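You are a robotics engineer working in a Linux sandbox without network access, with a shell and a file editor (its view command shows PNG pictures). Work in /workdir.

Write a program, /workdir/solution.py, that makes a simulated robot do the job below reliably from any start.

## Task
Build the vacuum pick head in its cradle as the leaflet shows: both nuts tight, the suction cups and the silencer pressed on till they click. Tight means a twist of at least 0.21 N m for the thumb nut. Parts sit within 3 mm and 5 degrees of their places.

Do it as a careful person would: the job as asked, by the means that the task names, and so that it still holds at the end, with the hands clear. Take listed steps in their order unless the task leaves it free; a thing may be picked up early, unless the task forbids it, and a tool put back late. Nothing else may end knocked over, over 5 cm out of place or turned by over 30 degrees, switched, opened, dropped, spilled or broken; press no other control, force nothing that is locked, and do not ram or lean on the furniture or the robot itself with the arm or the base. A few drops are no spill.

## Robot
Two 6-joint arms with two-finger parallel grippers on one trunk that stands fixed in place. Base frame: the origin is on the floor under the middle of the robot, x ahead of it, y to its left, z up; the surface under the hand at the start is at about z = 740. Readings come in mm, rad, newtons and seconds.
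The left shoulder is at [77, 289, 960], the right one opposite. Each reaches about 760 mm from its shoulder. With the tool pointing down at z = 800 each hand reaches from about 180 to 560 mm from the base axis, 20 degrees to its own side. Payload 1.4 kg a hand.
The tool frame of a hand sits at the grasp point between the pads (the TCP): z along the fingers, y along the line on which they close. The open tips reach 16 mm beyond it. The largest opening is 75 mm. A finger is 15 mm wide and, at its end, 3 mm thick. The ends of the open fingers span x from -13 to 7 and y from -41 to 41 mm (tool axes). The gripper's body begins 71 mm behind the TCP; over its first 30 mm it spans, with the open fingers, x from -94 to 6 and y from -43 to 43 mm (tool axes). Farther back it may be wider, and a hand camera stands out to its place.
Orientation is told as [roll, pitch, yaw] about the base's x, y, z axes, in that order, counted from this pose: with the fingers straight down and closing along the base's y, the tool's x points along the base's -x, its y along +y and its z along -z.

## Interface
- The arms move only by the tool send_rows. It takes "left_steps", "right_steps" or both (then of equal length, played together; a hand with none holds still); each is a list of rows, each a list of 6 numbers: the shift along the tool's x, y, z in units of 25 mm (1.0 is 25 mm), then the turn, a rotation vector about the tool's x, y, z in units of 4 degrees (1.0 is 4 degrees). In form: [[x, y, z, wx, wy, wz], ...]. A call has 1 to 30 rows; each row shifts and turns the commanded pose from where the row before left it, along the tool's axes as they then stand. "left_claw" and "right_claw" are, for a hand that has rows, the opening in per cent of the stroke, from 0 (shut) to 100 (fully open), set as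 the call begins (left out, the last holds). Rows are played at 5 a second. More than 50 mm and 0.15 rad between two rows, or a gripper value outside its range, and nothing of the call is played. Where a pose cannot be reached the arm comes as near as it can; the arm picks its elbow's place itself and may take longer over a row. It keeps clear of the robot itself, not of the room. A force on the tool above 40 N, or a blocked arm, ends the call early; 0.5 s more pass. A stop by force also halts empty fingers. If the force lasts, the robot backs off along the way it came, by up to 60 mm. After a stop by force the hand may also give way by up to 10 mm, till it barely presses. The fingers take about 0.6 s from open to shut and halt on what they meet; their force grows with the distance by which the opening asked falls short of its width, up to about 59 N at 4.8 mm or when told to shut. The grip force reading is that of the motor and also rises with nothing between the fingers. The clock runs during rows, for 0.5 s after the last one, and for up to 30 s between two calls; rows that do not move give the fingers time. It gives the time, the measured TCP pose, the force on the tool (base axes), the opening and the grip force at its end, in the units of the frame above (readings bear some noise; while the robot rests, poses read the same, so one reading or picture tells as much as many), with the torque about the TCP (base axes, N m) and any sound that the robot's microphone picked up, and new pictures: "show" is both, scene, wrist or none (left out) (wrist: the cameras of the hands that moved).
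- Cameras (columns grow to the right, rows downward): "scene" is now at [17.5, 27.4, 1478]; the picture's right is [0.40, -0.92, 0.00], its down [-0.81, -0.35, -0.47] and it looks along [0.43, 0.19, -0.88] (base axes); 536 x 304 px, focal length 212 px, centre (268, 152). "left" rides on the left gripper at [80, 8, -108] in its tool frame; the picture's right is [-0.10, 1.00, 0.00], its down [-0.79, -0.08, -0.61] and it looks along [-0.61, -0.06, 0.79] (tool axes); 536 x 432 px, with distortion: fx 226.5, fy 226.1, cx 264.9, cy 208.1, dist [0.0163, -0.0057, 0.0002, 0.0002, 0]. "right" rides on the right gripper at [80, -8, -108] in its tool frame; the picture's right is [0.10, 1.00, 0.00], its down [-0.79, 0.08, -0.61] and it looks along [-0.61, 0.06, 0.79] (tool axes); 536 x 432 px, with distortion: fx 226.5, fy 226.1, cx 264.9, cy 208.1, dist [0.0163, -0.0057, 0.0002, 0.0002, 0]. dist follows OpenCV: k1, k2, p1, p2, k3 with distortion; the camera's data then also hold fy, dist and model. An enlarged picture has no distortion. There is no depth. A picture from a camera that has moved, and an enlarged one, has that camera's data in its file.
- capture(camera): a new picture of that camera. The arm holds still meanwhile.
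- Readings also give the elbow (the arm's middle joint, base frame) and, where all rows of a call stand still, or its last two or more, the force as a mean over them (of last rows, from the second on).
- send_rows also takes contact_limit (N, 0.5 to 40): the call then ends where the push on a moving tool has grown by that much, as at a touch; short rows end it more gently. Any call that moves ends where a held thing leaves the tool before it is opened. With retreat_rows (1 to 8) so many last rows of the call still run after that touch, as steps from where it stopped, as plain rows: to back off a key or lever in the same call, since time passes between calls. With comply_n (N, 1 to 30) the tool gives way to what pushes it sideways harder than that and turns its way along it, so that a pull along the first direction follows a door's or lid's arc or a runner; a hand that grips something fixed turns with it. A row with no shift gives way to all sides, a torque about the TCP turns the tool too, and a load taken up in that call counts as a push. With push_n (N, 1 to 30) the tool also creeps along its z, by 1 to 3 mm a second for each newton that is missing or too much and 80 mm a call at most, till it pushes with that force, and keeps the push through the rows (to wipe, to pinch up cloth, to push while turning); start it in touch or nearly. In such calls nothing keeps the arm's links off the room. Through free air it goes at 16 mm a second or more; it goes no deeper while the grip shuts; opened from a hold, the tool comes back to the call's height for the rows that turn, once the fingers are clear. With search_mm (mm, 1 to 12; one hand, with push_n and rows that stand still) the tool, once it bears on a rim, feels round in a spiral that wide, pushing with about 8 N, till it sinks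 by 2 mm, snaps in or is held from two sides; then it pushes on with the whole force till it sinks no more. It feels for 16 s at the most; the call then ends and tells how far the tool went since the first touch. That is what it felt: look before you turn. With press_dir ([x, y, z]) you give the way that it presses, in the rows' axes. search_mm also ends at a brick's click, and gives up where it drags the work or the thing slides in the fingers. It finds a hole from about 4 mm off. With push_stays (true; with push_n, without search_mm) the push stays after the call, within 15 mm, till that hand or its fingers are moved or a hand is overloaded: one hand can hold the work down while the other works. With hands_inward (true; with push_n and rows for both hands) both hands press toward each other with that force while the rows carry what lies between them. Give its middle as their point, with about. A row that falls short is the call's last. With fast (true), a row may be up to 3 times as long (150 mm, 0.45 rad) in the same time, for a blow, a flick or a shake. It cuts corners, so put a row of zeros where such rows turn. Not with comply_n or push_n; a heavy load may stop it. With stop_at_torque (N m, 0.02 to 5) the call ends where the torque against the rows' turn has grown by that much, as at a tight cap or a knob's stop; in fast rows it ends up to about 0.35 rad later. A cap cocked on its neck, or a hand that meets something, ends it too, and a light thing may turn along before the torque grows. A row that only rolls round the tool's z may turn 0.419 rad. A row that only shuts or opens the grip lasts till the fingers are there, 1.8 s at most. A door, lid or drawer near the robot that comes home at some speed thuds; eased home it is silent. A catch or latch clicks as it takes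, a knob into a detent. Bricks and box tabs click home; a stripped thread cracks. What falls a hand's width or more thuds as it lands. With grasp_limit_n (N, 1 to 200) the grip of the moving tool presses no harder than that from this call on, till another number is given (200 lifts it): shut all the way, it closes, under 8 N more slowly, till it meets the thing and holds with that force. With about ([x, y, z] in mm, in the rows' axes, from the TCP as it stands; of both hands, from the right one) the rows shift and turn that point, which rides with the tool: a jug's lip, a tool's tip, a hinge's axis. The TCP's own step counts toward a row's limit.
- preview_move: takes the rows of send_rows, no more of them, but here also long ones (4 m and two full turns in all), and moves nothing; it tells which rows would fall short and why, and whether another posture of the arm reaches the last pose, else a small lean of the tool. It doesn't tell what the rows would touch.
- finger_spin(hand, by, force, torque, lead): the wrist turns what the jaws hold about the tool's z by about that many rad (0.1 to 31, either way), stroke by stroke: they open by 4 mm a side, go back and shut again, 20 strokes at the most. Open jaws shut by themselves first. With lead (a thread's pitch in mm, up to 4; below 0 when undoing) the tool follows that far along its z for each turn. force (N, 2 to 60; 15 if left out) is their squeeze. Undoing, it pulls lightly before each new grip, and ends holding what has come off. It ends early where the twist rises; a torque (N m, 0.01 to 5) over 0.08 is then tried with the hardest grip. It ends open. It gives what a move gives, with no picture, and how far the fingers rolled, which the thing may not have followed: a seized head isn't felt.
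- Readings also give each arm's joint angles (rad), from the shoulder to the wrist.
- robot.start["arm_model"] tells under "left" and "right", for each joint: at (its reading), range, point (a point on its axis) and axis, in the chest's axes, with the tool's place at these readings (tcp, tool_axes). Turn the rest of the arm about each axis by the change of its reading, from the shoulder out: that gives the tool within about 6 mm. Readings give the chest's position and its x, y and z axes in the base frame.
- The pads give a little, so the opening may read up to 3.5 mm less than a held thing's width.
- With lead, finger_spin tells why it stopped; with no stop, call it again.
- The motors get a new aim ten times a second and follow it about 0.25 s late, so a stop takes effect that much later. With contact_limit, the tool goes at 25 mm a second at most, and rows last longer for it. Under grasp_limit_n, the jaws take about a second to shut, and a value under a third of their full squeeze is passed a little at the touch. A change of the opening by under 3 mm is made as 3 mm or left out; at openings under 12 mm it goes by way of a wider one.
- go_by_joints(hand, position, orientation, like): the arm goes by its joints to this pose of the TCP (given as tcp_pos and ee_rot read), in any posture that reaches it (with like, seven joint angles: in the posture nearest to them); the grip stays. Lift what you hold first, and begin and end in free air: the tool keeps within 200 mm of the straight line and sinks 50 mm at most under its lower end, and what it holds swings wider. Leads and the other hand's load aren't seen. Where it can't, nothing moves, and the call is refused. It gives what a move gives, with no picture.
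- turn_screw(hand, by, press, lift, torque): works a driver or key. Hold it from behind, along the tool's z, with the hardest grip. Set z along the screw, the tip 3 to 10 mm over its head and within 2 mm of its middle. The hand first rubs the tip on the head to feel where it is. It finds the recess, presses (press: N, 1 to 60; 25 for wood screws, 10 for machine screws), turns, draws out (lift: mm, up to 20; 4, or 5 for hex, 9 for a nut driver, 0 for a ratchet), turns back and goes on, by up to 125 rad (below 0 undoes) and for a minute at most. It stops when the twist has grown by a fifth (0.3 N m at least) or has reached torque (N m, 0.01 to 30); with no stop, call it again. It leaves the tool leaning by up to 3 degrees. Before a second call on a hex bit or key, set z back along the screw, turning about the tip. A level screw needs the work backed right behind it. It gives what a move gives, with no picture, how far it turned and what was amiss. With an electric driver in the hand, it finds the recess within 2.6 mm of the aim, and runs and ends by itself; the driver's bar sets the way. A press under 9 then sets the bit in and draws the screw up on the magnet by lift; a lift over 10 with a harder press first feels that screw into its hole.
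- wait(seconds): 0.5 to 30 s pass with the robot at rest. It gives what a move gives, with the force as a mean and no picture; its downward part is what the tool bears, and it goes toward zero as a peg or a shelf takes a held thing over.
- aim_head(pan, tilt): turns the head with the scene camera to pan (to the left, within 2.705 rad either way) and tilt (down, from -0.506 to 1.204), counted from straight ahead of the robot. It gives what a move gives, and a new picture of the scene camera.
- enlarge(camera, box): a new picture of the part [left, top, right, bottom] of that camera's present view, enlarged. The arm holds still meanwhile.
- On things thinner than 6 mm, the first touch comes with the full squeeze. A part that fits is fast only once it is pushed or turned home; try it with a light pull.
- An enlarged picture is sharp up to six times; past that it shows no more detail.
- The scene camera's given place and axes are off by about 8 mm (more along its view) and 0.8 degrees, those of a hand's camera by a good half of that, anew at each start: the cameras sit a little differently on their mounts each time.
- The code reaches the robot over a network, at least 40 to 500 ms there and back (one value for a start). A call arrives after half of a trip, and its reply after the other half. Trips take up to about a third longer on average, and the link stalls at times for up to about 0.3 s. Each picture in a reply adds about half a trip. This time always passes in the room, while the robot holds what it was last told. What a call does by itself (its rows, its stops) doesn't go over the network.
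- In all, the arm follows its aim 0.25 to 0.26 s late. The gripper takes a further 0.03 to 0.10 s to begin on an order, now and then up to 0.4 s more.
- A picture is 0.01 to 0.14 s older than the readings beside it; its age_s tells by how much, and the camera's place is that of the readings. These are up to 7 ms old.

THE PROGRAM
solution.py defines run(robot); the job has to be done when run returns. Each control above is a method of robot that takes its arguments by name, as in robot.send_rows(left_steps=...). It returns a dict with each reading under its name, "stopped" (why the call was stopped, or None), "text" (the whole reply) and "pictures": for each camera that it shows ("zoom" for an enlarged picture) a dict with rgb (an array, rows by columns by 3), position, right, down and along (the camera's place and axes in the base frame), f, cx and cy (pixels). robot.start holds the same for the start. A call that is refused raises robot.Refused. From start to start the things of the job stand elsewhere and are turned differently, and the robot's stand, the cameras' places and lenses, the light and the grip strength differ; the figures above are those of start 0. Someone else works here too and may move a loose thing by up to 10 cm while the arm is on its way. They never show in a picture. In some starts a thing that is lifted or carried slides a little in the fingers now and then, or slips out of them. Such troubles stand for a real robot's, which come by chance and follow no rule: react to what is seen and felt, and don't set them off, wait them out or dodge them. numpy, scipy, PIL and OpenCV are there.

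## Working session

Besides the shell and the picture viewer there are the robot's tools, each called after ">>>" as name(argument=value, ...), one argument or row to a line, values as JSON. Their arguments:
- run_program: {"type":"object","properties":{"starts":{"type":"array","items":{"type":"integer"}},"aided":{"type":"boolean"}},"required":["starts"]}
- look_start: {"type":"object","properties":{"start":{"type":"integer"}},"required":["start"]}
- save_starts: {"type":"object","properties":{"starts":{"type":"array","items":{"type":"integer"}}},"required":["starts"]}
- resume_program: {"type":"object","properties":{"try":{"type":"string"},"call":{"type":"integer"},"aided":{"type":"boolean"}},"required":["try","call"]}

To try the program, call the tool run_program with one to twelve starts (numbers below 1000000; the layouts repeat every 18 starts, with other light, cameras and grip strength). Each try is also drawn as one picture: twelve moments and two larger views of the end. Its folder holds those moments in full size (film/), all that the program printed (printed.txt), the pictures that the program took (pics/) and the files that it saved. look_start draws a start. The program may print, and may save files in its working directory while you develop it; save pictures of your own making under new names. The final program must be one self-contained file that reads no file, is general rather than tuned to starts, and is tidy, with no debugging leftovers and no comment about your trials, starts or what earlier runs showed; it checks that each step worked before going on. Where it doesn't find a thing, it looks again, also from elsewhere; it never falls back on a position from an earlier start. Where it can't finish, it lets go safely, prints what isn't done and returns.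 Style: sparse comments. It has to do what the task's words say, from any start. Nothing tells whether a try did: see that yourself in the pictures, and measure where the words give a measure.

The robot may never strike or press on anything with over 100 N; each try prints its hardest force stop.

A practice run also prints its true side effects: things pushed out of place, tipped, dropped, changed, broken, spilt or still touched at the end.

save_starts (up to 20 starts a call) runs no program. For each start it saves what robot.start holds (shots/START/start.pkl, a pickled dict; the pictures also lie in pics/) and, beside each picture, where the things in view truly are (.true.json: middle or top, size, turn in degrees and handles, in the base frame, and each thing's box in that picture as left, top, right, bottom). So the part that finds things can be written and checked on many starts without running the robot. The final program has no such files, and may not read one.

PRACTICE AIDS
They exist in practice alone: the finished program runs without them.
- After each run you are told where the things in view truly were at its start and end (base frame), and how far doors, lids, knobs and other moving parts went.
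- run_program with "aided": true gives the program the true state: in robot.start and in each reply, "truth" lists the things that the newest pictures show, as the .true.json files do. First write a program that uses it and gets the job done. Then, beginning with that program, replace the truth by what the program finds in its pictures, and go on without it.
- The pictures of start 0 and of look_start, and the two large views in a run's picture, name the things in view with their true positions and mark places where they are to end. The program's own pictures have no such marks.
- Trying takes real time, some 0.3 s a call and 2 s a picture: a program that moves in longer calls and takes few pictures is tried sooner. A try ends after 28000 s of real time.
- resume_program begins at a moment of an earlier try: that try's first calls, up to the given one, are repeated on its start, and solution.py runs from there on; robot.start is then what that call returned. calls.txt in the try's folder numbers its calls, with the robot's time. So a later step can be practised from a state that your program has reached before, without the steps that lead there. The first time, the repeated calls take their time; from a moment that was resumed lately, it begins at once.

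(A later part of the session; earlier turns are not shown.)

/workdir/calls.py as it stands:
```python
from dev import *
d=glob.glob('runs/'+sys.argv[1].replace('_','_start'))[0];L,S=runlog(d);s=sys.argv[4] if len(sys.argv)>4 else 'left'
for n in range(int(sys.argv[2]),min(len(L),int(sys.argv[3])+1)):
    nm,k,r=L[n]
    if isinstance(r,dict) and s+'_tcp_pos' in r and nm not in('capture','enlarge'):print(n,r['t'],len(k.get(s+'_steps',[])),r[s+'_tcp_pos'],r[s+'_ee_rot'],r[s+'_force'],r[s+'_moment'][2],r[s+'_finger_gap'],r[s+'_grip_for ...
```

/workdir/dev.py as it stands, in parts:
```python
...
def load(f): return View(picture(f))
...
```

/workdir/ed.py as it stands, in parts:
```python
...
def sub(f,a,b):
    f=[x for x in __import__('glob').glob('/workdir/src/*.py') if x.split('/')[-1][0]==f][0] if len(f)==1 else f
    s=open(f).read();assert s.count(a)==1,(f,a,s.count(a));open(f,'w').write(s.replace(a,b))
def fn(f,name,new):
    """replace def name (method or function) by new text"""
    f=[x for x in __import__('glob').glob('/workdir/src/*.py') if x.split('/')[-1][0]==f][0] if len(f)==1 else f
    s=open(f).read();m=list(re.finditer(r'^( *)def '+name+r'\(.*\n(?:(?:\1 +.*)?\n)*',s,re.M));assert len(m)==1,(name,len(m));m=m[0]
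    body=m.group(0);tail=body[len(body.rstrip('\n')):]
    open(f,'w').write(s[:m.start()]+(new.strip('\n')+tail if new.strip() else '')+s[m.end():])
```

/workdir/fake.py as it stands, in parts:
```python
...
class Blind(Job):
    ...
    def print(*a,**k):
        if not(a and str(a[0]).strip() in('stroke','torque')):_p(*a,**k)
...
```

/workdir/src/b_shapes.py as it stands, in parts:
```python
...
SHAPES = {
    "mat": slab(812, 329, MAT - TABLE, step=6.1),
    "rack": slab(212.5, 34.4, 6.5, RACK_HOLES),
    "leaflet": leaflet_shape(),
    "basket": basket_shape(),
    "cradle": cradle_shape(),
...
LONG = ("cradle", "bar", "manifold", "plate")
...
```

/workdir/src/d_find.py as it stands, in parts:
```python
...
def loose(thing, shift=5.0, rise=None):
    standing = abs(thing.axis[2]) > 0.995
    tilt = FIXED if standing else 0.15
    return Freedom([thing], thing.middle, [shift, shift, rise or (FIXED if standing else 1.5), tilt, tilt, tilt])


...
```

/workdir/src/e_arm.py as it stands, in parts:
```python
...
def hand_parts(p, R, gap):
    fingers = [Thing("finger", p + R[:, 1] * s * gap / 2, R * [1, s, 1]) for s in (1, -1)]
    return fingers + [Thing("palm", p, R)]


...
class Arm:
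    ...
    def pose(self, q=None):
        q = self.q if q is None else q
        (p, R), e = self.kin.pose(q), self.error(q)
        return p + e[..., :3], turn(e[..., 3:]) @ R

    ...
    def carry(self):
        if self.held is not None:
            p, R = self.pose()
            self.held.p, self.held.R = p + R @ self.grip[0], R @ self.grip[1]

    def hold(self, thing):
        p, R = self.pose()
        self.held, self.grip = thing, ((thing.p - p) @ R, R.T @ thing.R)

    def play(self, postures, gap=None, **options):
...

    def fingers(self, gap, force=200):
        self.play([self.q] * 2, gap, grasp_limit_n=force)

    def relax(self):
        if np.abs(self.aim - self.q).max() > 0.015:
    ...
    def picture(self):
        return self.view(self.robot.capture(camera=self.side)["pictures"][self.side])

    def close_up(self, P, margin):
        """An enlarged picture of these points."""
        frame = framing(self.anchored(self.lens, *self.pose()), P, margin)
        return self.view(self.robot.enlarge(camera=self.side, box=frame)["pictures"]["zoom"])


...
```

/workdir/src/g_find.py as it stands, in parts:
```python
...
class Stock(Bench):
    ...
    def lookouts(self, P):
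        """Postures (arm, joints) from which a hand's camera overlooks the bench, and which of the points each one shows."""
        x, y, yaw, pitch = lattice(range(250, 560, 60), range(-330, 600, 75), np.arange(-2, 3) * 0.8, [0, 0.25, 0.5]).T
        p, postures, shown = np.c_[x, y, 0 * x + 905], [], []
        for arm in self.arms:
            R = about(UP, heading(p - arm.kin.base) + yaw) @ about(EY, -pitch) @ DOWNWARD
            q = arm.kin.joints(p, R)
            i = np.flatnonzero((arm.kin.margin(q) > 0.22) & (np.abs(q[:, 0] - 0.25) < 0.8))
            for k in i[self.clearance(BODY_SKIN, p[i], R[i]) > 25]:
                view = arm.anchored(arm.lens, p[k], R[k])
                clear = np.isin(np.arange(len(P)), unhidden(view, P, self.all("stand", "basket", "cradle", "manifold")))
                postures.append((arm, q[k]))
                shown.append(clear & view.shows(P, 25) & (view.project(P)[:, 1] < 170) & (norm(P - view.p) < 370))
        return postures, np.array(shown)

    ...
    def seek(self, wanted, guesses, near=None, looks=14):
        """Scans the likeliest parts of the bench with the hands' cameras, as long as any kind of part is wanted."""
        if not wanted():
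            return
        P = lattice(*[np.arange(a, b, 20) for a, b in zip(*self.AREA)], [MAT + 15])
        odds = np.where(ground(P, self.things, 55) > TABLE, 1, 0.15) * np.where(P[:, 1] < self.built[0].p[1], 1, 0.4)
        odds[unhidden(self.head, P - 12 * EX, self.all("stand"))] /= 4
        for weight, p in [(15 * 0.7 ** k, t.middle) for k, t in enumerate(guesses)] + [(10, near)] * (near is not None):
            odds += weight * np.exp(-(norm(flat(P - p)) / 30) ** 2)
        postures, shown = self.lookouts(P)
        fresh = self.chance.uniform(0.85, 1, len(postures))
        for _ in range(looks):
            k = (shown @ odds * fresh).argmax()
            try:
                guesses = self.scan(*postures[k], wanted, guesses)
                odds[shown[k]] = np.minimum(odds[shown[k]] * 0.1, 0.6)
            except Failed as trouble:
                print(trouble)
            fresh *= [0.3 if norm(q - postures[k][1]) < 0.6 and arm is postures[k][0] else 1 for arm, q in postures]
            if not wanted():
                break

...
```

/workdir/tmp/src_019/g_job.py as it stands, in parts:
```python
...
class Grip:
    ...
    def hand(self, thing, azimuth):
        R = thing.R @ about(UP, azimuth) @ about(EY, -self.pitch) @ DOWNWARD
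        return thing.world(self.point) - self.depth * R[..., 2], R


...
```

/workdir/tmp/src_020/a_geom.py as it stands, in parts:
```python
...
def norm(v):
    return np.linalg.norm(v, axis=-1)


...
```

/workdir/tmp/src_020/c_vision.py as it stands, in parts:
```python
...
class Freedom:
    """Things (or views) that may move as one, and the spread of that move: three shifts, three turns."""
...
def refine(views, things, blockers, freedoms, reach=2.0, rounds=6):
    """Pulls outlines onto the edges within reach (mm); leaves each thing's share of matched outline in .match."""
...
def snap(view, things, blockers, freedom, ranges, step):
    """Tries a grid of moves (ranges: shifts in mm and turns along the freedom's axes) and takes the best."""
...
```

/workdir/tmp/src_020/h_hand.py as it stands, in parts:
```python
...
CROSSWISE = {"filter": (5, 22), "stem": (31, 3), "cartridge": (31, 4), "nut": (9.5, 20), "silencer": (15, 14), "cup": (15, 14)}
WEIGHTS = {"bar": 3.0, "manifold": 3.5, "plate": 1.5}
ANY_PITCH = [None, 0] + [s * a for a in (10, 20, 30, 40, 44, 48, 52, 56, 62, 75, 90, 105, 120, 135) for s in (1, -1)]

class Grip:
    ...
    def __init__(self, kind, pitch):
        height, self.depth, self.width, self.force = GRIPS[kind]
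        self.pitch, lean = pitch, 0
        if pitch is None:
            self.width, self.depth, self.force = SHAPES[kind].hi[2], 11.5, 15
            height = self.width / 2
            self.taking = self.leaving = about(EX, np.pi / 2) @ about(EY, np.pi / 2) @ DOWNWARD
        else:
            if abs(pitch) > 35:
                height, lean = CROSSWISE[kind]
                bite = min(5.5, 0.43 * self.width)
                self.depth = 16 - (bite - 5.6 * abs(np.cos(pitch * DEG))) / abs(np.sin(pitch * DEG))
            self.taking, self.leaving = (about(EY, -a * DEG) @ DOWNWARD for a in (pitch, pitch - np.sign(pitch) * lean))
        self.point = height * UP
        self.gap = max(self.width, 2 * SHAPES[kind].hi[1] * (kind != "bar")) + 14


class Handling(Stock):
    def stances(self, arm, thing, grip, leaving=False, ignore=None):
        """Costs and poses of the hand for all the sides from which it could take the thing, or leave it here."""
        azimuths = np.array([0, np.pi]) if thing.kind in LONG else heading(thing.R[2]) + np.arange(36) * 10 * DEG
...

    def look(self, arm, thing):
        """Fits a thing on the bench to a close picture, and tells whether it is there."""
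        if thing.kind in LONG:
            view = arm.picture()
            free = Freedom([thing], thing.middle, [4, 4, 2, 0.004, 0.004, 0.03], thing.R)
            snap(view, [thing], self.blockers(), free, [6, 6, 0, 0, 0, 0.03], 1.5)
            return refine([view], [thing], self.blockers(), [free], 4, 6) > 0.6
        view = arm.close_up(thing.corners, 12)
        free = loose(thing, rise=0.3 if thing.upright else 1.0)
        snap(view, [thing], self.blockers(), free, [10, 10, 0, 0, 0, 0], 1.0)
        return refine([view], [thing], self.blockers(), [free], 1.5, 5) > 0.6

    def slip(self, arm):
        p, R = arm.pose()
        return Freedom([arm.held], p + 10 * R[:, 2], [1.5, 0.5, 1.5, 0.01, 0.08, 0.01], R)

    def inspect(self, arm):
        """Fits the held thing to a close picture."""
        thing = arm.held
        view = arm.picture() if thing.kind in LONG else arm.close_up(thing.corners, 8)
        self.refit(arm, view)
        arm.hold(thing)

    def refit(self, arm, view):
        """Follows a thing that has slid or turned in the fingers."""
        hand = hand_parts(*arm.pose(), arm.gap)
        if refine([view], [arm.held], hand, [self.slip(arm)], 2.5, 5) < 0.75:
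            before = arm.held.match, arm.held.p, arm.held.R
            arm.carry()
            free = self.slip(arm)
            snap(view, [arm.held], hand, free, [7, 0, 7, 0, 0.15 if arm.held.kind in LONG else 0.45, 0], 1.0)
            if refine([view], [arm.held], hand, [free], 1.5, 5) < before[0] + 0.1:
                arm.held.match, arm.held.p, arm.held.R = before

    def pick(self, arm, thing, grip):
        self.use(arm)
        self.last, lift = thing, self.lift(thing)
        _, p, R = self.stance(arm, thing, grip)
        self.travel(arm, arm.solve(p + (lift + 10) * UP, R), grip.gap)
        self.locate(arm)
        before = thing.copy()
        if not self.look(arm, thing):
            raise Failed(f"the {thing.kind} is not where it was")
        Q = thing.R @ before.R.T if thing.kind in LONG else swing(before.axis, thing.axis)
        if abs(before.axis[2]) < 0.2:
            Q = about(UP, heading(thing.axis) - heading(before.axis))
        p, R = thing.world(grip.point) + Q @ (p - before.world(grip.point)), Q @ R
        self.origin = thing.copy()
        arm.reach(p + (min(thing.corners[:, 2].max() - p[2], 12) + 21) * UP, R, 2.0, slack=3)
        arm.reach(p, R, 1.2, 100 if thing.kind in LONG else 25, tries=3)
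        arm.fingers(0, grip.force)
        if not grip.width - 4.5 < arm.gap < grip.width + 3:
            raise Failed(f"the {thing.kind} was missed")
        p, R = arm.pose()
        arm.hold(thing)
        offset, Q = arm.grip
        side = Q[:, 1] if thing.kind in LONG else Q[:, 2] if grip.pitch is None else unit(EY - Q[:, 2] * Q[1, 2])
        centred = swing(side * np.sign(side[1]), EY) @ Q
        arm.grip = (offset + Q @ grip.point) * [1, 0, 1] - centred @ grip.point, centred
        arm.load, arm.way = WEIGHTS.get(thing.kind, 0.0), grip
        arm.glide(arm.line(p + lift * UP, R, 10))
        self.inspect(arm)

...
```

```bash
cd /workdir && cat harness.py fake.py exp.py ed.py mk.sh lg.sh t37.py t30.py t40.py
```

```text
import pickle,time,traceback,sys,io,base64,zlib
np.set_printoptions(suppress=True,linewidth=200,precision=2)
class Logged:
    def __init__(s,r):s.r=r;s.start=r.start;s.Refused=r.Refused;s.log=[None]
    def __getattr__(s,name):
        def call(**k):
            try:r=getattr(s.r,name)(**k)
            except s.Refused as e:s.log.append((name,k,str(e)));raise
            d=dict(r);d['pictures']={c:{a:b for a,b in p.items() if a!='rgb'} for c,p in (r.get('pictures') or {}).items()}
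            s.log.append((name,k,d));return r
        return call
class Pk(pickle.Pickler):
    def persistent_id(s,o):
        if isinstance(o,Logged):return 'robot'
        if isinstance(o,np.ndarray) and o.size>100000:return 'Cnp'
        if isinstance(o,Shape):return 'S'+[k for k,v in SHAPES.items() if v is o][0]
        if isinstance(o,type) and globals().get(o.__name__) is o and o.__name__ not in('Rotation','ConvexHull'):return 'C'+o.__name__
def dumps(o):
    f=io.BytesIO();Pk(f).dump(o);return f.getvalue()
def loads(b,robot):
    u=pickle.Unpickler(io.BytesIO(b));u.persistent_load=lambda k:robot if k=='robot' else SHAPES[k[1:]] if k[0]=='S' else globals()[k[1:]]
    return u.load()
SNAPS=[];DEPTH=[0];ROBOT=[None];T0=time.time()
def short(x):
    if isinstance(x,(float,np.floating)):return f'{x:.2f}'
    if isinstance(x,(tuple,list)):return '('+' '.join(map(short,x[:6]))+')'
    if isinstance(x,Thing):return f'{x.kind}{x.p.round(1).tolist()}'.replace(' ','')+(f'/{np.degrees(np.arccos(min(1,x.axis[2]))):.1f}' if x.axis[2]<.9999 else '')
    if isinstance(x,Arm):return x.side[0].upper()
    if isinstance(x,View):return f'v{getattr(x,"score",0):.2f}'
    if isinstance(x,Grip):return f'g{x.pitch}'
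    if isinstance(x,np.ndarray):return str(x.round(1).tolist()).replace(' ','') if x.size<7 else 'R'
    return '' if x is None or isinstance(x,dict) else str(x)[:40]
def trace(cls,name,snap=False,extra=None):
    f=getattr(cls,name)
    def g(self,*a,**k):
        n=len(ROBOT[0].log);t=time.process_time()
        if snap and not any(isinstance(x,View) for x in a):SNAPS.append((name,n,dumps((self,a,k))))
        DEPTH[0]+=1;r='!'
        try:r=f(self,*a,**k);return r
        except Exception as e:r='!'+str(e);raise
        finally:
            DEPTH[0]-=1;t=time.process_time()-t
            try:x=extra(self,*a) if extra else ''
            except Exception:x='?'
            print(' '*DEPTH[0]+f'{n}-{len(ROBOT[0].log)-1}',name,short(a) if name not in('sight','work','reach','locate','inspect','examine','scan','check','seated','enter','feed','press','bring','fetch') else '','->',r if isinstance(r,str) else short(r),x,f'{t:.0f}s' if t>2 else '',flush=True)
    setattr(cls,name,g)
def text(k=-1):
    return ROBOT[0].log[k][2]['text']
def extra_text():
    return ' | '.join(l for l in text().split('\n') if not l.startswith(('right','left','chest','head','truth','t:','stops so')))[:400]
def harness(robot,f):
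    ROBOT[0]=r=Logged(robot)
    try:f(r)
    except Exception:traceback.print_exc(file=sys.stdout)
    pickle.dump((r.log,SNAPS),open('log.pkl','wb'));print('real',round(time.time()-T0),'cpu',round(time.process_time()));print(' '*3000)
def traces():
    for n in('locate','look','pick','bring','enter','feed','press','lay_bar','tighten','check','seated','put_down','next_move','fetch','attempt','search','scan','recover','survey','travel'):trace(Job,n,n!='survey',(lambda s,a,t:f'{t.match:.2f}') if n=='look' else (lambda s,*a:f't={now()}') if n in('attempt','survey') else None)
    trace(Job,'examine',True,lambda s,*a:short(s.things[-3:]))
    trace(Job,'inspect',True,lambda s,a:f'{a.held.match:.2f} grip {short(a.grip[0])} {short(a.grip[1][:2,2]*57.3)}')
    trace(Job,'sight',True,lambda s,a,g,*_:f'off {short(g.local(a.held.p))} tilt {short(a.held.axis@g.R[:,:2]*57.3)} grip {short(a.grip[0])} {short(a.grip[1][:2,2]*57.3)}')
    trace(Job,'work',False,lambda s,a,g,*_:f'off {short(g.local(a.held.p))} F {short(a.force)} '+extra_text())
    trace(Arm,'reach',False,lambda s,p,R,*a:short(s.pose()[0]-p))
    trace(Arm,'fingers',False,lambda s,*a:s.gap)
def now():return [l[2]['t'] for l in ROBOT[0].log[1:] if isinstance(l[2],dict) and 't' in l[2]][-1]
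from dev import *
import __main__
def layout(s):
    B=[Thing(*x) for x in pickle.load(open(f'tmp/fix{s}.pkl','rb'))];T=truth(s)
    off=flat([b for b in B if b.kind=='cradle'][0].p-np.array([t['centre'] for t in T if t['name']=='build cradle'][0]))
    lea=[b for b in B if b.kind=='leaflet'][0]
    for k in('View','Thing','Shape'):setattr(__main__,k,globals()[k])
    M=pickle.load(open(f'tmp/map{s+18}.pkl','rb'))[2];o2=flat([b for b in B if b.kind=='cradle'][0].p-[b for b in M if b.kind=='cradle'][0].p)
    for t in T:
        k=NAMES[t['name']]
        if k in LONG:continue
        c=np.array(t['centre'])+off
        if t['tilt']<5:B.append(Thing(k,np.r_[c[:2],t['foot_top_z'][0]]));continue
        m=[x for x in M if x.kind==k and norm(x.middle+o2-c)<15 and x.axis[2]<.9]
        d=unit(flat(m[0].axis)) if m else lea.R[:,1] if t['tilt']<85 else about(UP,(t['yaw']+90)*DEG)@EX
        B.append(posed(k,c,d*np.sin(t['tilt']*DEG)+UP*np.cos(t['tilt']*DEG)))
    B+=[Thing(x.kind,x.p+o2,x.R) for x in M if x.kind in('nut','silencer')]
    B+=[Thing(x.kind,x.p+o2,x.R) for x in M if x.kind=='cup' and all(norm(b.p-x.p-o2)>15 for b in B if b.kind=='cup')]
    return B
class Fake:
    class Refused(Exception):pass
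    def __init__(s,n):
        s.start=pickle.load(open(f'shots/{n}/start.pkl','rb'));s.r=dict(s.start);s.t=0;s.job=None;s.n=0
        s.pose={a:(np.array(s.r[a+'_tcp_pos']),rpy(s.r[a+'_ee_rot'])) for a in('left','right')}
    def send_rows(s,**k):
        for a in('left','right'):
            if a+'_steps' not in k:continue
            p,R=s.pose[a];rows=np.array(k[a+'_steps']);assert 0<len(rows)<=30;f=3 if k.get('fast') else 1
            if not np.isfinite(rows).all() or norm(rows[:,:3]).max()*25>50*f or norm(rows[:,3:]).max()*4*DEG>.15*f:print('   REFUSED',norm(rows[:,:3]).max()*25,norm(rows[:,3:]).max()*4*DEG,[x.name for x in traceback.extract_stack()][-6:-1]);raise s.Refused('long')
            for r in rows:p,R=p+R@r[:3]*25,R@turn(r[3:]*4*DEG)
            s.pose[a]=p,R;arm=getattr(s.job,a);q=arm.kin.joints(p,R);p,R=arm.kin.pose(q-arm.strain(q,arm.load*UP)[0])
            s.r[a+'_tcp_pos']=p;s.r[a+'_ee_rot']=Rotation.from_matrix(R@DOWNWARD).as_euler('xyz')
            if a+'_claw' in k:s.r[a+'_finger_gap']=k[a+'_claw']*.75 or s.width
            s.n+=bool(k.get('fast'));s.r[a+'_moment']=[0,0,.4*(s.n%12==11 or s.n%12==0)]
        s.t+=.2*len(rows)+.9;s.r.update(t=s.t,heard='snap');return dict(s.r)
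class Blind(Job):
    def tick(s,n=1):s.robot.r.t+=n*1.5
    def locate(s,a):a.samples=[1];s.tick()
    def look(s,a,t):s.tick();return True
    def inspect(s,a):s.tick()
    def sight(s,a,g,f=0):s.tick()
    def check(s,a,t,g,r=0):s.tick();return ZERO
    def seated(s,a,t,g):t.p,t.R=g.p,g.R;return True
    def press(s,a,g,d):s.enter(a,g,d);s.feed(a,g)
    def pick(s,a,t,g):
        s.robot.r.width=g.width;OUT.append(f'{a.side[0].upper()}{g.pitch}({s.stance(a,t,g)[0]:.0f})');Job.pick(s,a,t,g)
    def put_down(s,a,pl):OUT.append(f'>{pl.p[:2].round().astype(int).tolist()}{"" if pl.upright else "ly"}({s.stance(a,pl,a.way,True)[0]:.0f})'.replace(' ',''));Job.put_down(s,a,pl)
    def sweep(s,a,n):r=Job.sweep(s,a,n);OUT.append(f'sw{len(r[0])}');return r
    def recover(s):raise Failed('recover')
OUT=[]
def play(n):
    f=Fake(n);ROBOT[0]=r=Logged(f);f.job=b=Blind(r);b.things=layout(n);b.built=b.all('cradle');cr=b.built[0];b.together([b.parked(a) for a in b.arms]);t0=time.process_time();OUT.clear()
    for kind,places,z,rim,_ in STEPS:
        OUT.append('| '+kind[:3])
        for x in places:
            g=Thing(kind,cr.world([x,0,z]),cr.R)
            try:b.mount(g,rim-z)
            except Failed as e:
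                OUT.append(f'!!{e} {short(b.last)}');t=b.last;t.p,t.R=g.p,g.R;b.built.append(t)
                for a in b.arms:a.held=None;a.load=0
                b.together([b.parked(a) for a in b.arms])
    print(n,{k:b.missing(k) for k in SMALL if b.missing(k)} or '',' '.join(OUT),f'sim {f.t:.0f} cpu {time.process_time()-t0:.0f}',flush=True);return b
if __name__=='__main__':
    _p=print
    def print(*a,**k):
        if not(a and str(a[0]).strip() in('stroke','torque')):_p(*a,**k)
    for n in sys.argv[1:]:play(int(n))
def job(robot):
    b=Job(robot);c=[t['centre'][:2] for t in robot.start['truth'] if t['name']=='build cradle'][0]
    if list(c) in([401,290],[370,250]):
        b.survey();cr=b.built[0]
        for kind,places,z,rim,_ in STEPS:
            if kind in('cartridge','silencer') and c[0]==401 or kind in('filter','stem','cup') and c[0]==370:continue
            x=min(places,key=lambda x:abs(norm(cr.world([x,0,0])-b.left.kin.base)-430))
            b.attempt(Thing(kind,cr.world([x,0,z]),cr.R),rim-z)
        a=b.left;nut=[t for t in b.built if t.kind=='nut'][0];p,R=b.sweep(a,nut);b.use(a);b.travel(a,a.solve(nut.p+p[0]+25*UP,R[0]),44);b.locate(a)
        globals()['TIGHT']=1.5;b.torque(a,nut.p+p,R)
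        a.fingers(0,40)
        for f in(5,10,15,20):a.play([a.q+a.strain(a.q,g*cr.R[:,1])[0] for g in(f-4,f-2,f)],fast=True);print(f,short(a.reading[0]),short(a.force))
        a.relax();a.fingers(44)
    else:
        b.survey();print([short(t) for t in b.things if t.kind in('stem','cartridge') or not t.upright],{k:b.missing(k) for k in SMALL if b.missing(k)})
def run(robot):
    traces();harness(robot,job)
import re
def sub(f,a,b):
    f=[x for x in __import__('glob').glob('/workdir/src/*.py') if x.split('/')[-1][0]==f][0] if len(f)==1 else f
    s=open(f).read();assert s.count(a)==1,(f,a,s.count(a));open(f,'w').write(s.replace(a,b))
def fn(f,name,new):
    """replace def name (method or function) by new text"""
    f=[x for x in __import__('glob').glob('/workdir/src/*.py') if x.split('/')[-1][0]==f][0] if len(f)==1 else f
    s=open(f).read();m=list(re.finditer(r'^( *)def '+name+r'\(.*\n(?:(?:\1 +.*)?\n)*',s,re.M));assert len(m)==1,(name,len(m));m=m[0]
    body=m.group(0);tail=body[len(body.rstrip('\n')):]
    open(f,'w').write(s[:m.start()]+(new.strip('\n')+tail if new.strip() else '')+s[m.end():])
cat /workdir/src/*.py /workdir/harness.py /workdir/${1:-exp.py} > /workdir/solution.py; python -m py_compile /workdir/solution.py
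grep -Ev "^ *$| travel |inspect \(. v| fingers | transfer |^\['stand${3:+|$3}" runs/${1%_*}_start${1#*_}/printed.txt | sed 's/ -> / >/; s/ R / /g' | cut -c1-${W:-190} | sed -n "${2:-1,\$}p"
from fake import *
def setup(n):
    f=Fake(n);ROBOT[0]=r=Logged(f);f.job=b=Blind(r);b.things=layout(n);b.built=b.all('cradle');return b
if __name__=='__main__':
  b=setup(5);a=b.right;print(a.kin.low,a.kin.high)
  for th in(0,20,30,40,45,48,52,56,60):
    R=about(EY,-th*DEG)@DOWNWARD;r=np.arange(400,800.);tip=a.kin.base*[1,1,0]+r[:,None]*EX+746*UP;q=a.kin.joints(tip-13*R[:,2],np.tile(R,(len(r),1,1)))
    S=(hand_skin(30)-13*UP)@R.T;cam=(skin(SHAPES['camera'],(9,12))-13*UP)@R.T
    print(th,r[a.kin.margin(q)>.04].max(),r[a.kin.margin(q)>-.09].max(),S[:,2].min().round(1),cam[cam[:,2].argmin()].round())
  for n,k in((5,'cartridge'),(13,'cartridge'),(10,'filter'),(7,'cartridge')):
    b=setup(n);t=[t for t in b.all(k) if not t.upright][0];print(n,t.p,t.axis,norm(flat(t.p-b.right.kin.base)),[(x.kind,x.shape.distance(x.local(t.middle)).round()) for x in b.things if x is not t and x.shape.distance(x.local(t.middle))<70],b.all('mat')[0].local(t.middle))
from dev import *
for d in sorted(glob.glob('runs/009*')+glob.glob('runs/010*'))[int(sys.argv[1])::2]:
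    s=int(d.split('start')[1]);w,v=mosaic_of(d);t0=time.time();B=find_fixtures(v,w);T={NAMES[t['name']]:np.array(t['centre']) for t in truth(s)}
    print(s%18,len(B),' '.join(f"{t.kind[:3]} {fit_of(v,t,B):.2f}"+(str((t.p-T[t.kind])[:2].round().astype(int).tolist()) if t.kind in T else '') for t in B[1:]),round(time.time()-t0),len(truth(s)),[(NAMES[t['name']],t['centre'],t['yaw'],t['tilt']) for t in truth(s) if t['tilt']>3])
    pickle.dump([(t.kind,t.p,t.R) for t in B],open(f'tmp/fix{s%18}.pkl','wb'))
from t37 import *
for n in(15,5):
    b=setup(n);b.head=mosaic_of(f'runs/020_start{n}')[0];t0=time.time()
    def scan(a,q,w,g):p,R=a.kin.pose(q);v=a.anchored(a.lens,p,R);print(a.side,p[:2],q[[0,5]].round(1),round(np.arccos(-R[2,2]),2),v.at_height(lattice([25,511],[25,170]),MAT)[:,:2].round().tolist());return g
    b.scan=scan;b.seek(lambda:['nut'],[],looks=6);print(time.time()-t0)
```

```bash
cd /workdir && cp -r src tmp/src_021 && cat > e1.py <<'EOF'
from ed import *
# ---- arm
fn('e','fingers','''
    def fingers(self, gap, force=200):
        self.play([self.q] * (2 if gap else 3 if force > 60 else 6), gap, grasp_limit_n=force)
''')
# ---- lookouts
sub('g','(norm(P - view.p) < 370)','(norm(P - view.p) < 340)')
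sub('g','''        fresh = self.chance.uniform(0.85, 1, len(postures))
''','''        fresh = self.chance.uniform(0.85, 1, len(postures)) / [1 + 0.2 * q[5] ** 2 + (q[0] - 0.2) ** 2 for _, q in postures]
''')
# ---- hand
sub('h','''WEIGHTS = {''','''# for grips from behind a lying part: the pinch's height and the width there
ROOTS = {"stem": (19, 10), "cartridge": (11, 18)}
WEIGHTS = {''')
sub('h','62, 75, 90, 105, 120, 135)','62, 75, 90, 102, 112, 120, 126, 131, 136)')
sub('h','''                bite = min(5.5, 0.43 * self.width)
''','''                if abs(pitch) > 100:
                    height, self.width = ROOTS.get(kind, (height, self.width))
                bite = min(5.5, 0.43 * self.width)
''')
sub('h','''2 * SHAPES[kind].hi[1] * (kind != "bar")) + 14
''','''2 * SHAPES[kind].hi[1] * (kind != "bar")) + 14

    def follow(self, Q):
        """Takes in how the part is truly turned in the hand."""
        self.taking, self.leaving = Q.T, Q.T @ self.taking.T @ self.leaving
''')
fn('h','look','''
    def look(self, arm, thing):
        """Fits a thing on the bench to a close picture, and tells whether it is there."""
        if thing.kind in LONG:
            view = arm.picture()
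            for tilt, reach in ((0.004, 6), (0.04, 15)):
                free = Freedom([thing], thing.middle, [4, 4, reach / 3, tilt, tilt, 0.03], thing.R)
                snap(view, [thing], self.blockers(), free, [reach, reach, 0, 0, 0, reach / 200], 1.5)
                if refine([view], [thing], self.blockers(), [free], 4, 6) > 0.66:
                    return True
            return False
        view = arm.close_up(thing.corners, 12)
        free = loose(thing, rise=0.3 if thing.upright else 1.0)
        snap(view, [thing], self.blockers(), free, [10, 10, 0, 0, 0, 0], 1.0)
        return refine([view], [thing], self.blockers(), [free], 1.5, 5) > 0.6
''')
sub('h','''        self.refit(arm, view)
        arm.hold(thing)
''','''        self.refit(arm, view)
        arm.hold(thing)
        arm.way.follow(arm.grip[1])
''')
fn('h','refit','''
    def refit(self, arm, view):
        """Follows a thing that has slid or turned in the fingers."""
        thing, blockers = arm.held, hand_parts(*arm.pose(), arm.gap) + self.built
        if refine([view], [thing], blockers, [self.slip(arm)], 2.5, 5) < 0.72:
            before = thing.match, thing.p, thing.R
            arm.carry()
            free = self.slip(arm)
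            snap(view, [thing], blockers, free, [7, 0, 7, 0, 0.15 if thing.kind in LONG else 0.45, 0], 1.0)
            if refine([view], [thing], blockers, [free], 1.5, 5) < max(before[0] + 0.15, 0.66):
                thing.match, thing.p, thing.R = before
''')
sub('h','''        arm.reach(p, R, 1.2, 100 if thing.kind in LONG else 25, tries=3)
''','''        arm.reach(p, R, 0.9 if thing.kind == "filter" else 1.2, 100 if thing.kind in LONG else 25, tries=4)
''')
EOF
python e1.py; sh lg.sh 020_0 '1,400' 'examine|reach|locate' | grep -n "look\|inspect" | head -40; grep -h "stroke" runs/020_start0/printed.txt | cut -c1-330 | tail -8
```

```text
2:   18-18 look (L bar[416.8,406.9,745.5]) >True 0.97 
3:   24-24 inspect  > 0.92 grip [1.5,0.3,24.6] [2.2,0.2] 
15:   40-40 look (L manifold[415.9,482.4,746.5]) >True 0.97 
16:   48-48 inspect  > 0.99 grip [-1.9,-0.3,21.6] [-0.1,0.7] 
32:   68-68 look (L filter[464.5,-27.1,746.3]) >True 0.96 
33:   75-75 inspect  > 0.99 grip [3.3,-0.1,18.1] [-9.9,0.0] 
39:   82-82 inspect  > 1.00 grip [3.7,-0.0,17.4] [-10.1,0.0] 
40:   88-88 look (L filter[365.0,-20.9,746.3]) >True 0.95 
43:   91-91 look (L filter[364.7,-19.8,746.3]) >True 0.97 
44:   99-99 inspect  > 0.98 grip [0.7,-0.0,21.4] [0.5,-0.4] 
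56:   113-113 look (L stem[558.4,144.3,745.9]) >True 0.99 
57:   124-124 inspect  > 0.96 grip [12.3,-0.0,35.7] [-19.7,0.1] 
71:   139-139 look (L plate[417.2,557.4,755.3]) >True 0.94 
72:   145-145 inspect  > 0.87 grip [-0.0,-0.0,17.1] [-0.3,0.2] 
88:   168-168 look (L nut[303.1,-3.4,746.2]) >True 0.84 
89:   174-174 inspect  > 0.94 grip [1.5,-0.1,19.3] [-0.7,0.2] 
139:   338-338 look (L nut[286.8,-85.6,746.5]) >True 0.79 
140:   345-345 inspect  > 0.95 grip [1.9,-0.2,19.2] [-0.7,0.1] 
175:   419-419 inspect  > 0.93 grip [2.2,-0.2,18.8] [-1.1,0.7] 
176:   425-425 look (L nut[410.1,27.4,746.5]) >True 0.71 
179:   428-428 look (L nut[409.1,27.6,746.6]) >True 0.90 
189:   487-487 look (L nut[405.8,30.3,746.2]) >True 0.87 
190:   492-492 inspect  > 0.97 grip [-0.0,-0.1,20.3] [-0.9,0.2] 
229:   585-585 inspect  > 0.98 grip [0.2,-0.0,20.0] [-1.3,0.2] 
230:   591-591 look (L nut[292.9,62.0,746.4]) >True 0.84 
233:   594-594 look (L nut[292.4,62.3,746.5]) >True 0.93 
234:   600-600 inspect  > 0.97 grip [-0.2,0.0,20.5] [-0.4,-0.0] 
271:   684-684 inspect  > 0.97 grip [-0.6,0.1,21.2] [-0.9,-0.2] 
272:   690-690 look (L nut[292.6,62.1,746.3]) >True 0.90 
275:   693-693 look (L nut[292.2,62.1,746.3]) >True 0.90 
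276:   698-698 inspect  > 0.95 grip [1.8,0.1,20.6] [-0.2,-0.1] 
317:   784-784 inspect  > 0.95 grip [1.6,0.2,21.0] [1.3,-0.3] 
318:   790-790 look (L nut[290.0,62.3,746.3]) >True 0.87 
   stroke 4 [-0.3,0.1,5.9] 0.08 27.6 [0.7,2.6,0.3] [7.4,-0.2,3.4] 342.9 
   stroke 5 [-0.3,0.2,5.7] 0.08 29.4 [0.5,3.1,-4.2] [6.0,-0.2,0.5] 353.7 
   stroke 6 [-0.3,0.2,4.9] 0.11 28.5 [0.6,2.5,-2.7] [5.7,-0.6,1.9] 364.5 
   stroke 7 [-0.3,0.1,4.1] 0.08 28.3 [0.8,3.2,-2.1] [2.2,-1.2,1.4] 375.6 
   stroke 8 [-0.4,0.1,3.3] 0.1 29.4 [0.6,2.4,-1.4] [9.9,-0.3,0.9] 386.2 
   stroke 9 [-0.3,0.1,2.6] 0.06 27.6 [-0.4,1.2,-2.0] [-1.2,0.4,1.0] 396.8 
   stroke 10 [-0.2,0.1,1.7] 0.04 23.7 [-6.4,-8.0,-6.8] [0.2,0.0,0.4] 408.3 stopped in row 13 (left hand): the held thing left the tool; the commanded pose is now the measured one
   stroke 11 [-0.5,0.1,1.2] -0.02 13.6 [20.0,-5.8,2.7] [6.4,0.1,0.5] 418.3 stopped in row 9 (left hand): the held thing left the tool; the commanded pose is now the measured one
```

```bash
cd /workdir && python - <<'EOF'
import glob,pickle,re,collections
from dev import *
C=collections.Counter()
for f in sorted(glob.glob('runs/*/log.pkl')+glob.glob('runs/*/*/log.pkl')):
    try:L=pickle.load(open(f,'rb'))
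    except Exception as e:continue
    L=L[0] if isinstance(L,tuple) else L
    for l in L:
        if l and isinstance(l[2],dict) and l[2].get('stopped'):
            C[re.sub(r'[-\d.]+','#',str(l[2]['stopped']))[:230]+' || '+str('commanded pose is now' in l[2]['text'])]+=1
for k,v in C.items():print(v,k)
EOF
```

```text
Traceback (most recent call last):
  File "<stdin>", line 9, in <module>
KeyError: 2
```

```bash
cd /workdir && python - <<'EOF'
import glob,pickle,re,collections
from dev import *
C=collections.Counter()
for f in sorted(glob.glob('runs/*/log.pkl')+glob.glob('runs/*/*/log.pkl')):
    try:L=pickle.load(open(f,'rb'))
    except Exception as e:continue
    L=L[0] if isinstance(L,tuple) else L
    for l in L:
        if isinstance(l,tuple) and len(l)>2 and isinstance(l[2],dict) and l[2].get('stopped'):
            C[re.sub(r'[-\d.]+','#',str(l[2]['stopped']))[:230]+' || '+str('commanded pose is now' in l[2]['text'])]+=1
for k,v in C.items():print(v,k)
EOF
python calls.py 020_0 268 287 | cut -c1-220
```

```text
1 stopped in row # (left hand): it sank and bears again, or is held from two sides; the commanded pose is now the measured one || True
4 stopped in row # (left hand): the held thing left the tool; the commanded pose is now the measured one || True
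2 the arm has no room for the strokes || False
1 stopped in row # (left hand): the force on the tool passed its limit at # N (the readings are from after the stop); the commanded pose is now the measured one || True
1 the grip shut on nothing || False
268 387.4 2 [519.1, 296.9, 841.5] [0.016, 0.019, -2.046] [0.6, -0.8, -0.7] 0.01 44.4 0.1  
269 390.8 13 [517.1, 297.2, 836.3] [-0.019, -0.026, 1.597] [4.9, 0.2, -2.0] -0.11 44.4 0.2  
270 391.8 1 [517.8, 299.0, 840.7] [-0.033, -0.028, 1.609] [8.0, 0.2, 1.0] 0.01 44.4 0.0  
272 393.5 2 [518.6, 298.2, 839.6] [-0.038, -0.026, 1.609] [5.6, 0.5, -0.2] -0.01 29.7 0.0  
273 396.8 13 [518.5, 294.5, 840.2] [0.014, 0.021, -2.047] [-1.2, 0.4, 1.0] 0.06 27.6 6.4  
274 398.0 2 [518.5, 295.2, 840.6] [0.014, 0.023, -2.047] [0.4, 0.0, -0.7] 0.02 43.7 0.1  
275 401.4 13 [516.1, 298.2, 836.0] [-0.019, -0.024, 1.601] [4.7, -0.6, 0.1] -0.06 43.7 0.0  
276 402.4 1 [517.9, 298.5, 839.3] [-0.03, -0.028, 1.611] [1.9, 0.6, -0.5] 0.0 43.7 0.0  
278 404.5 2 [518.8, 296.5, 838.5] [-0.038, -0.028, 1.611] [4.1, -0.5, -0.2] -0.02 29.4 15.5  
279 408.3 13 [512.6, 285.1, 834.3] [0.004, -0.021, -2.048] [0.2, 0.0, 0.4] 0.04 23.7 5.3  stopped in row 13 (left hand): the held thing left the tool; the comma
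280 409.4 2 [512.6, 285.3, 835.6] [0.004, -0.021, -2.048] [-1.2, -0.5, -1.5] 0.01 44.4 0.1  
281 412.8 13 [518.6, 297.4, 837.1] [-0.023, -0.028, 1.599] [8.3, 0.4, -1.0] -0.08 44.4 0.0  
282 413.7 1 [517.6, 298.3, 838.6] [-0.032, -0.031, 1.609] [9.4, 1.3, -0.8] -0.06 44.4 0.1  
284 415.8 2 [518.8, 298.4, 836.9] [-0.037, -0.028, 1.617] [4.0, 0.6, -0.4] -0.05 27.6 12.6  
285 418.3 13 [539.7, 290.0, 842.6] [0.042, -0.117, -0.454] [6.4, 0.1, 0.5] -0.02 13.6 0.1  stopped in row 9 (left hand): the held thing left the tool; the comman
286 419.5 2 [535.4, 290.0, 842.6] [0.033, -0.101, -0.452] [-5.1, -0.2, -1.2] -0.04 44.4 0.1  
```

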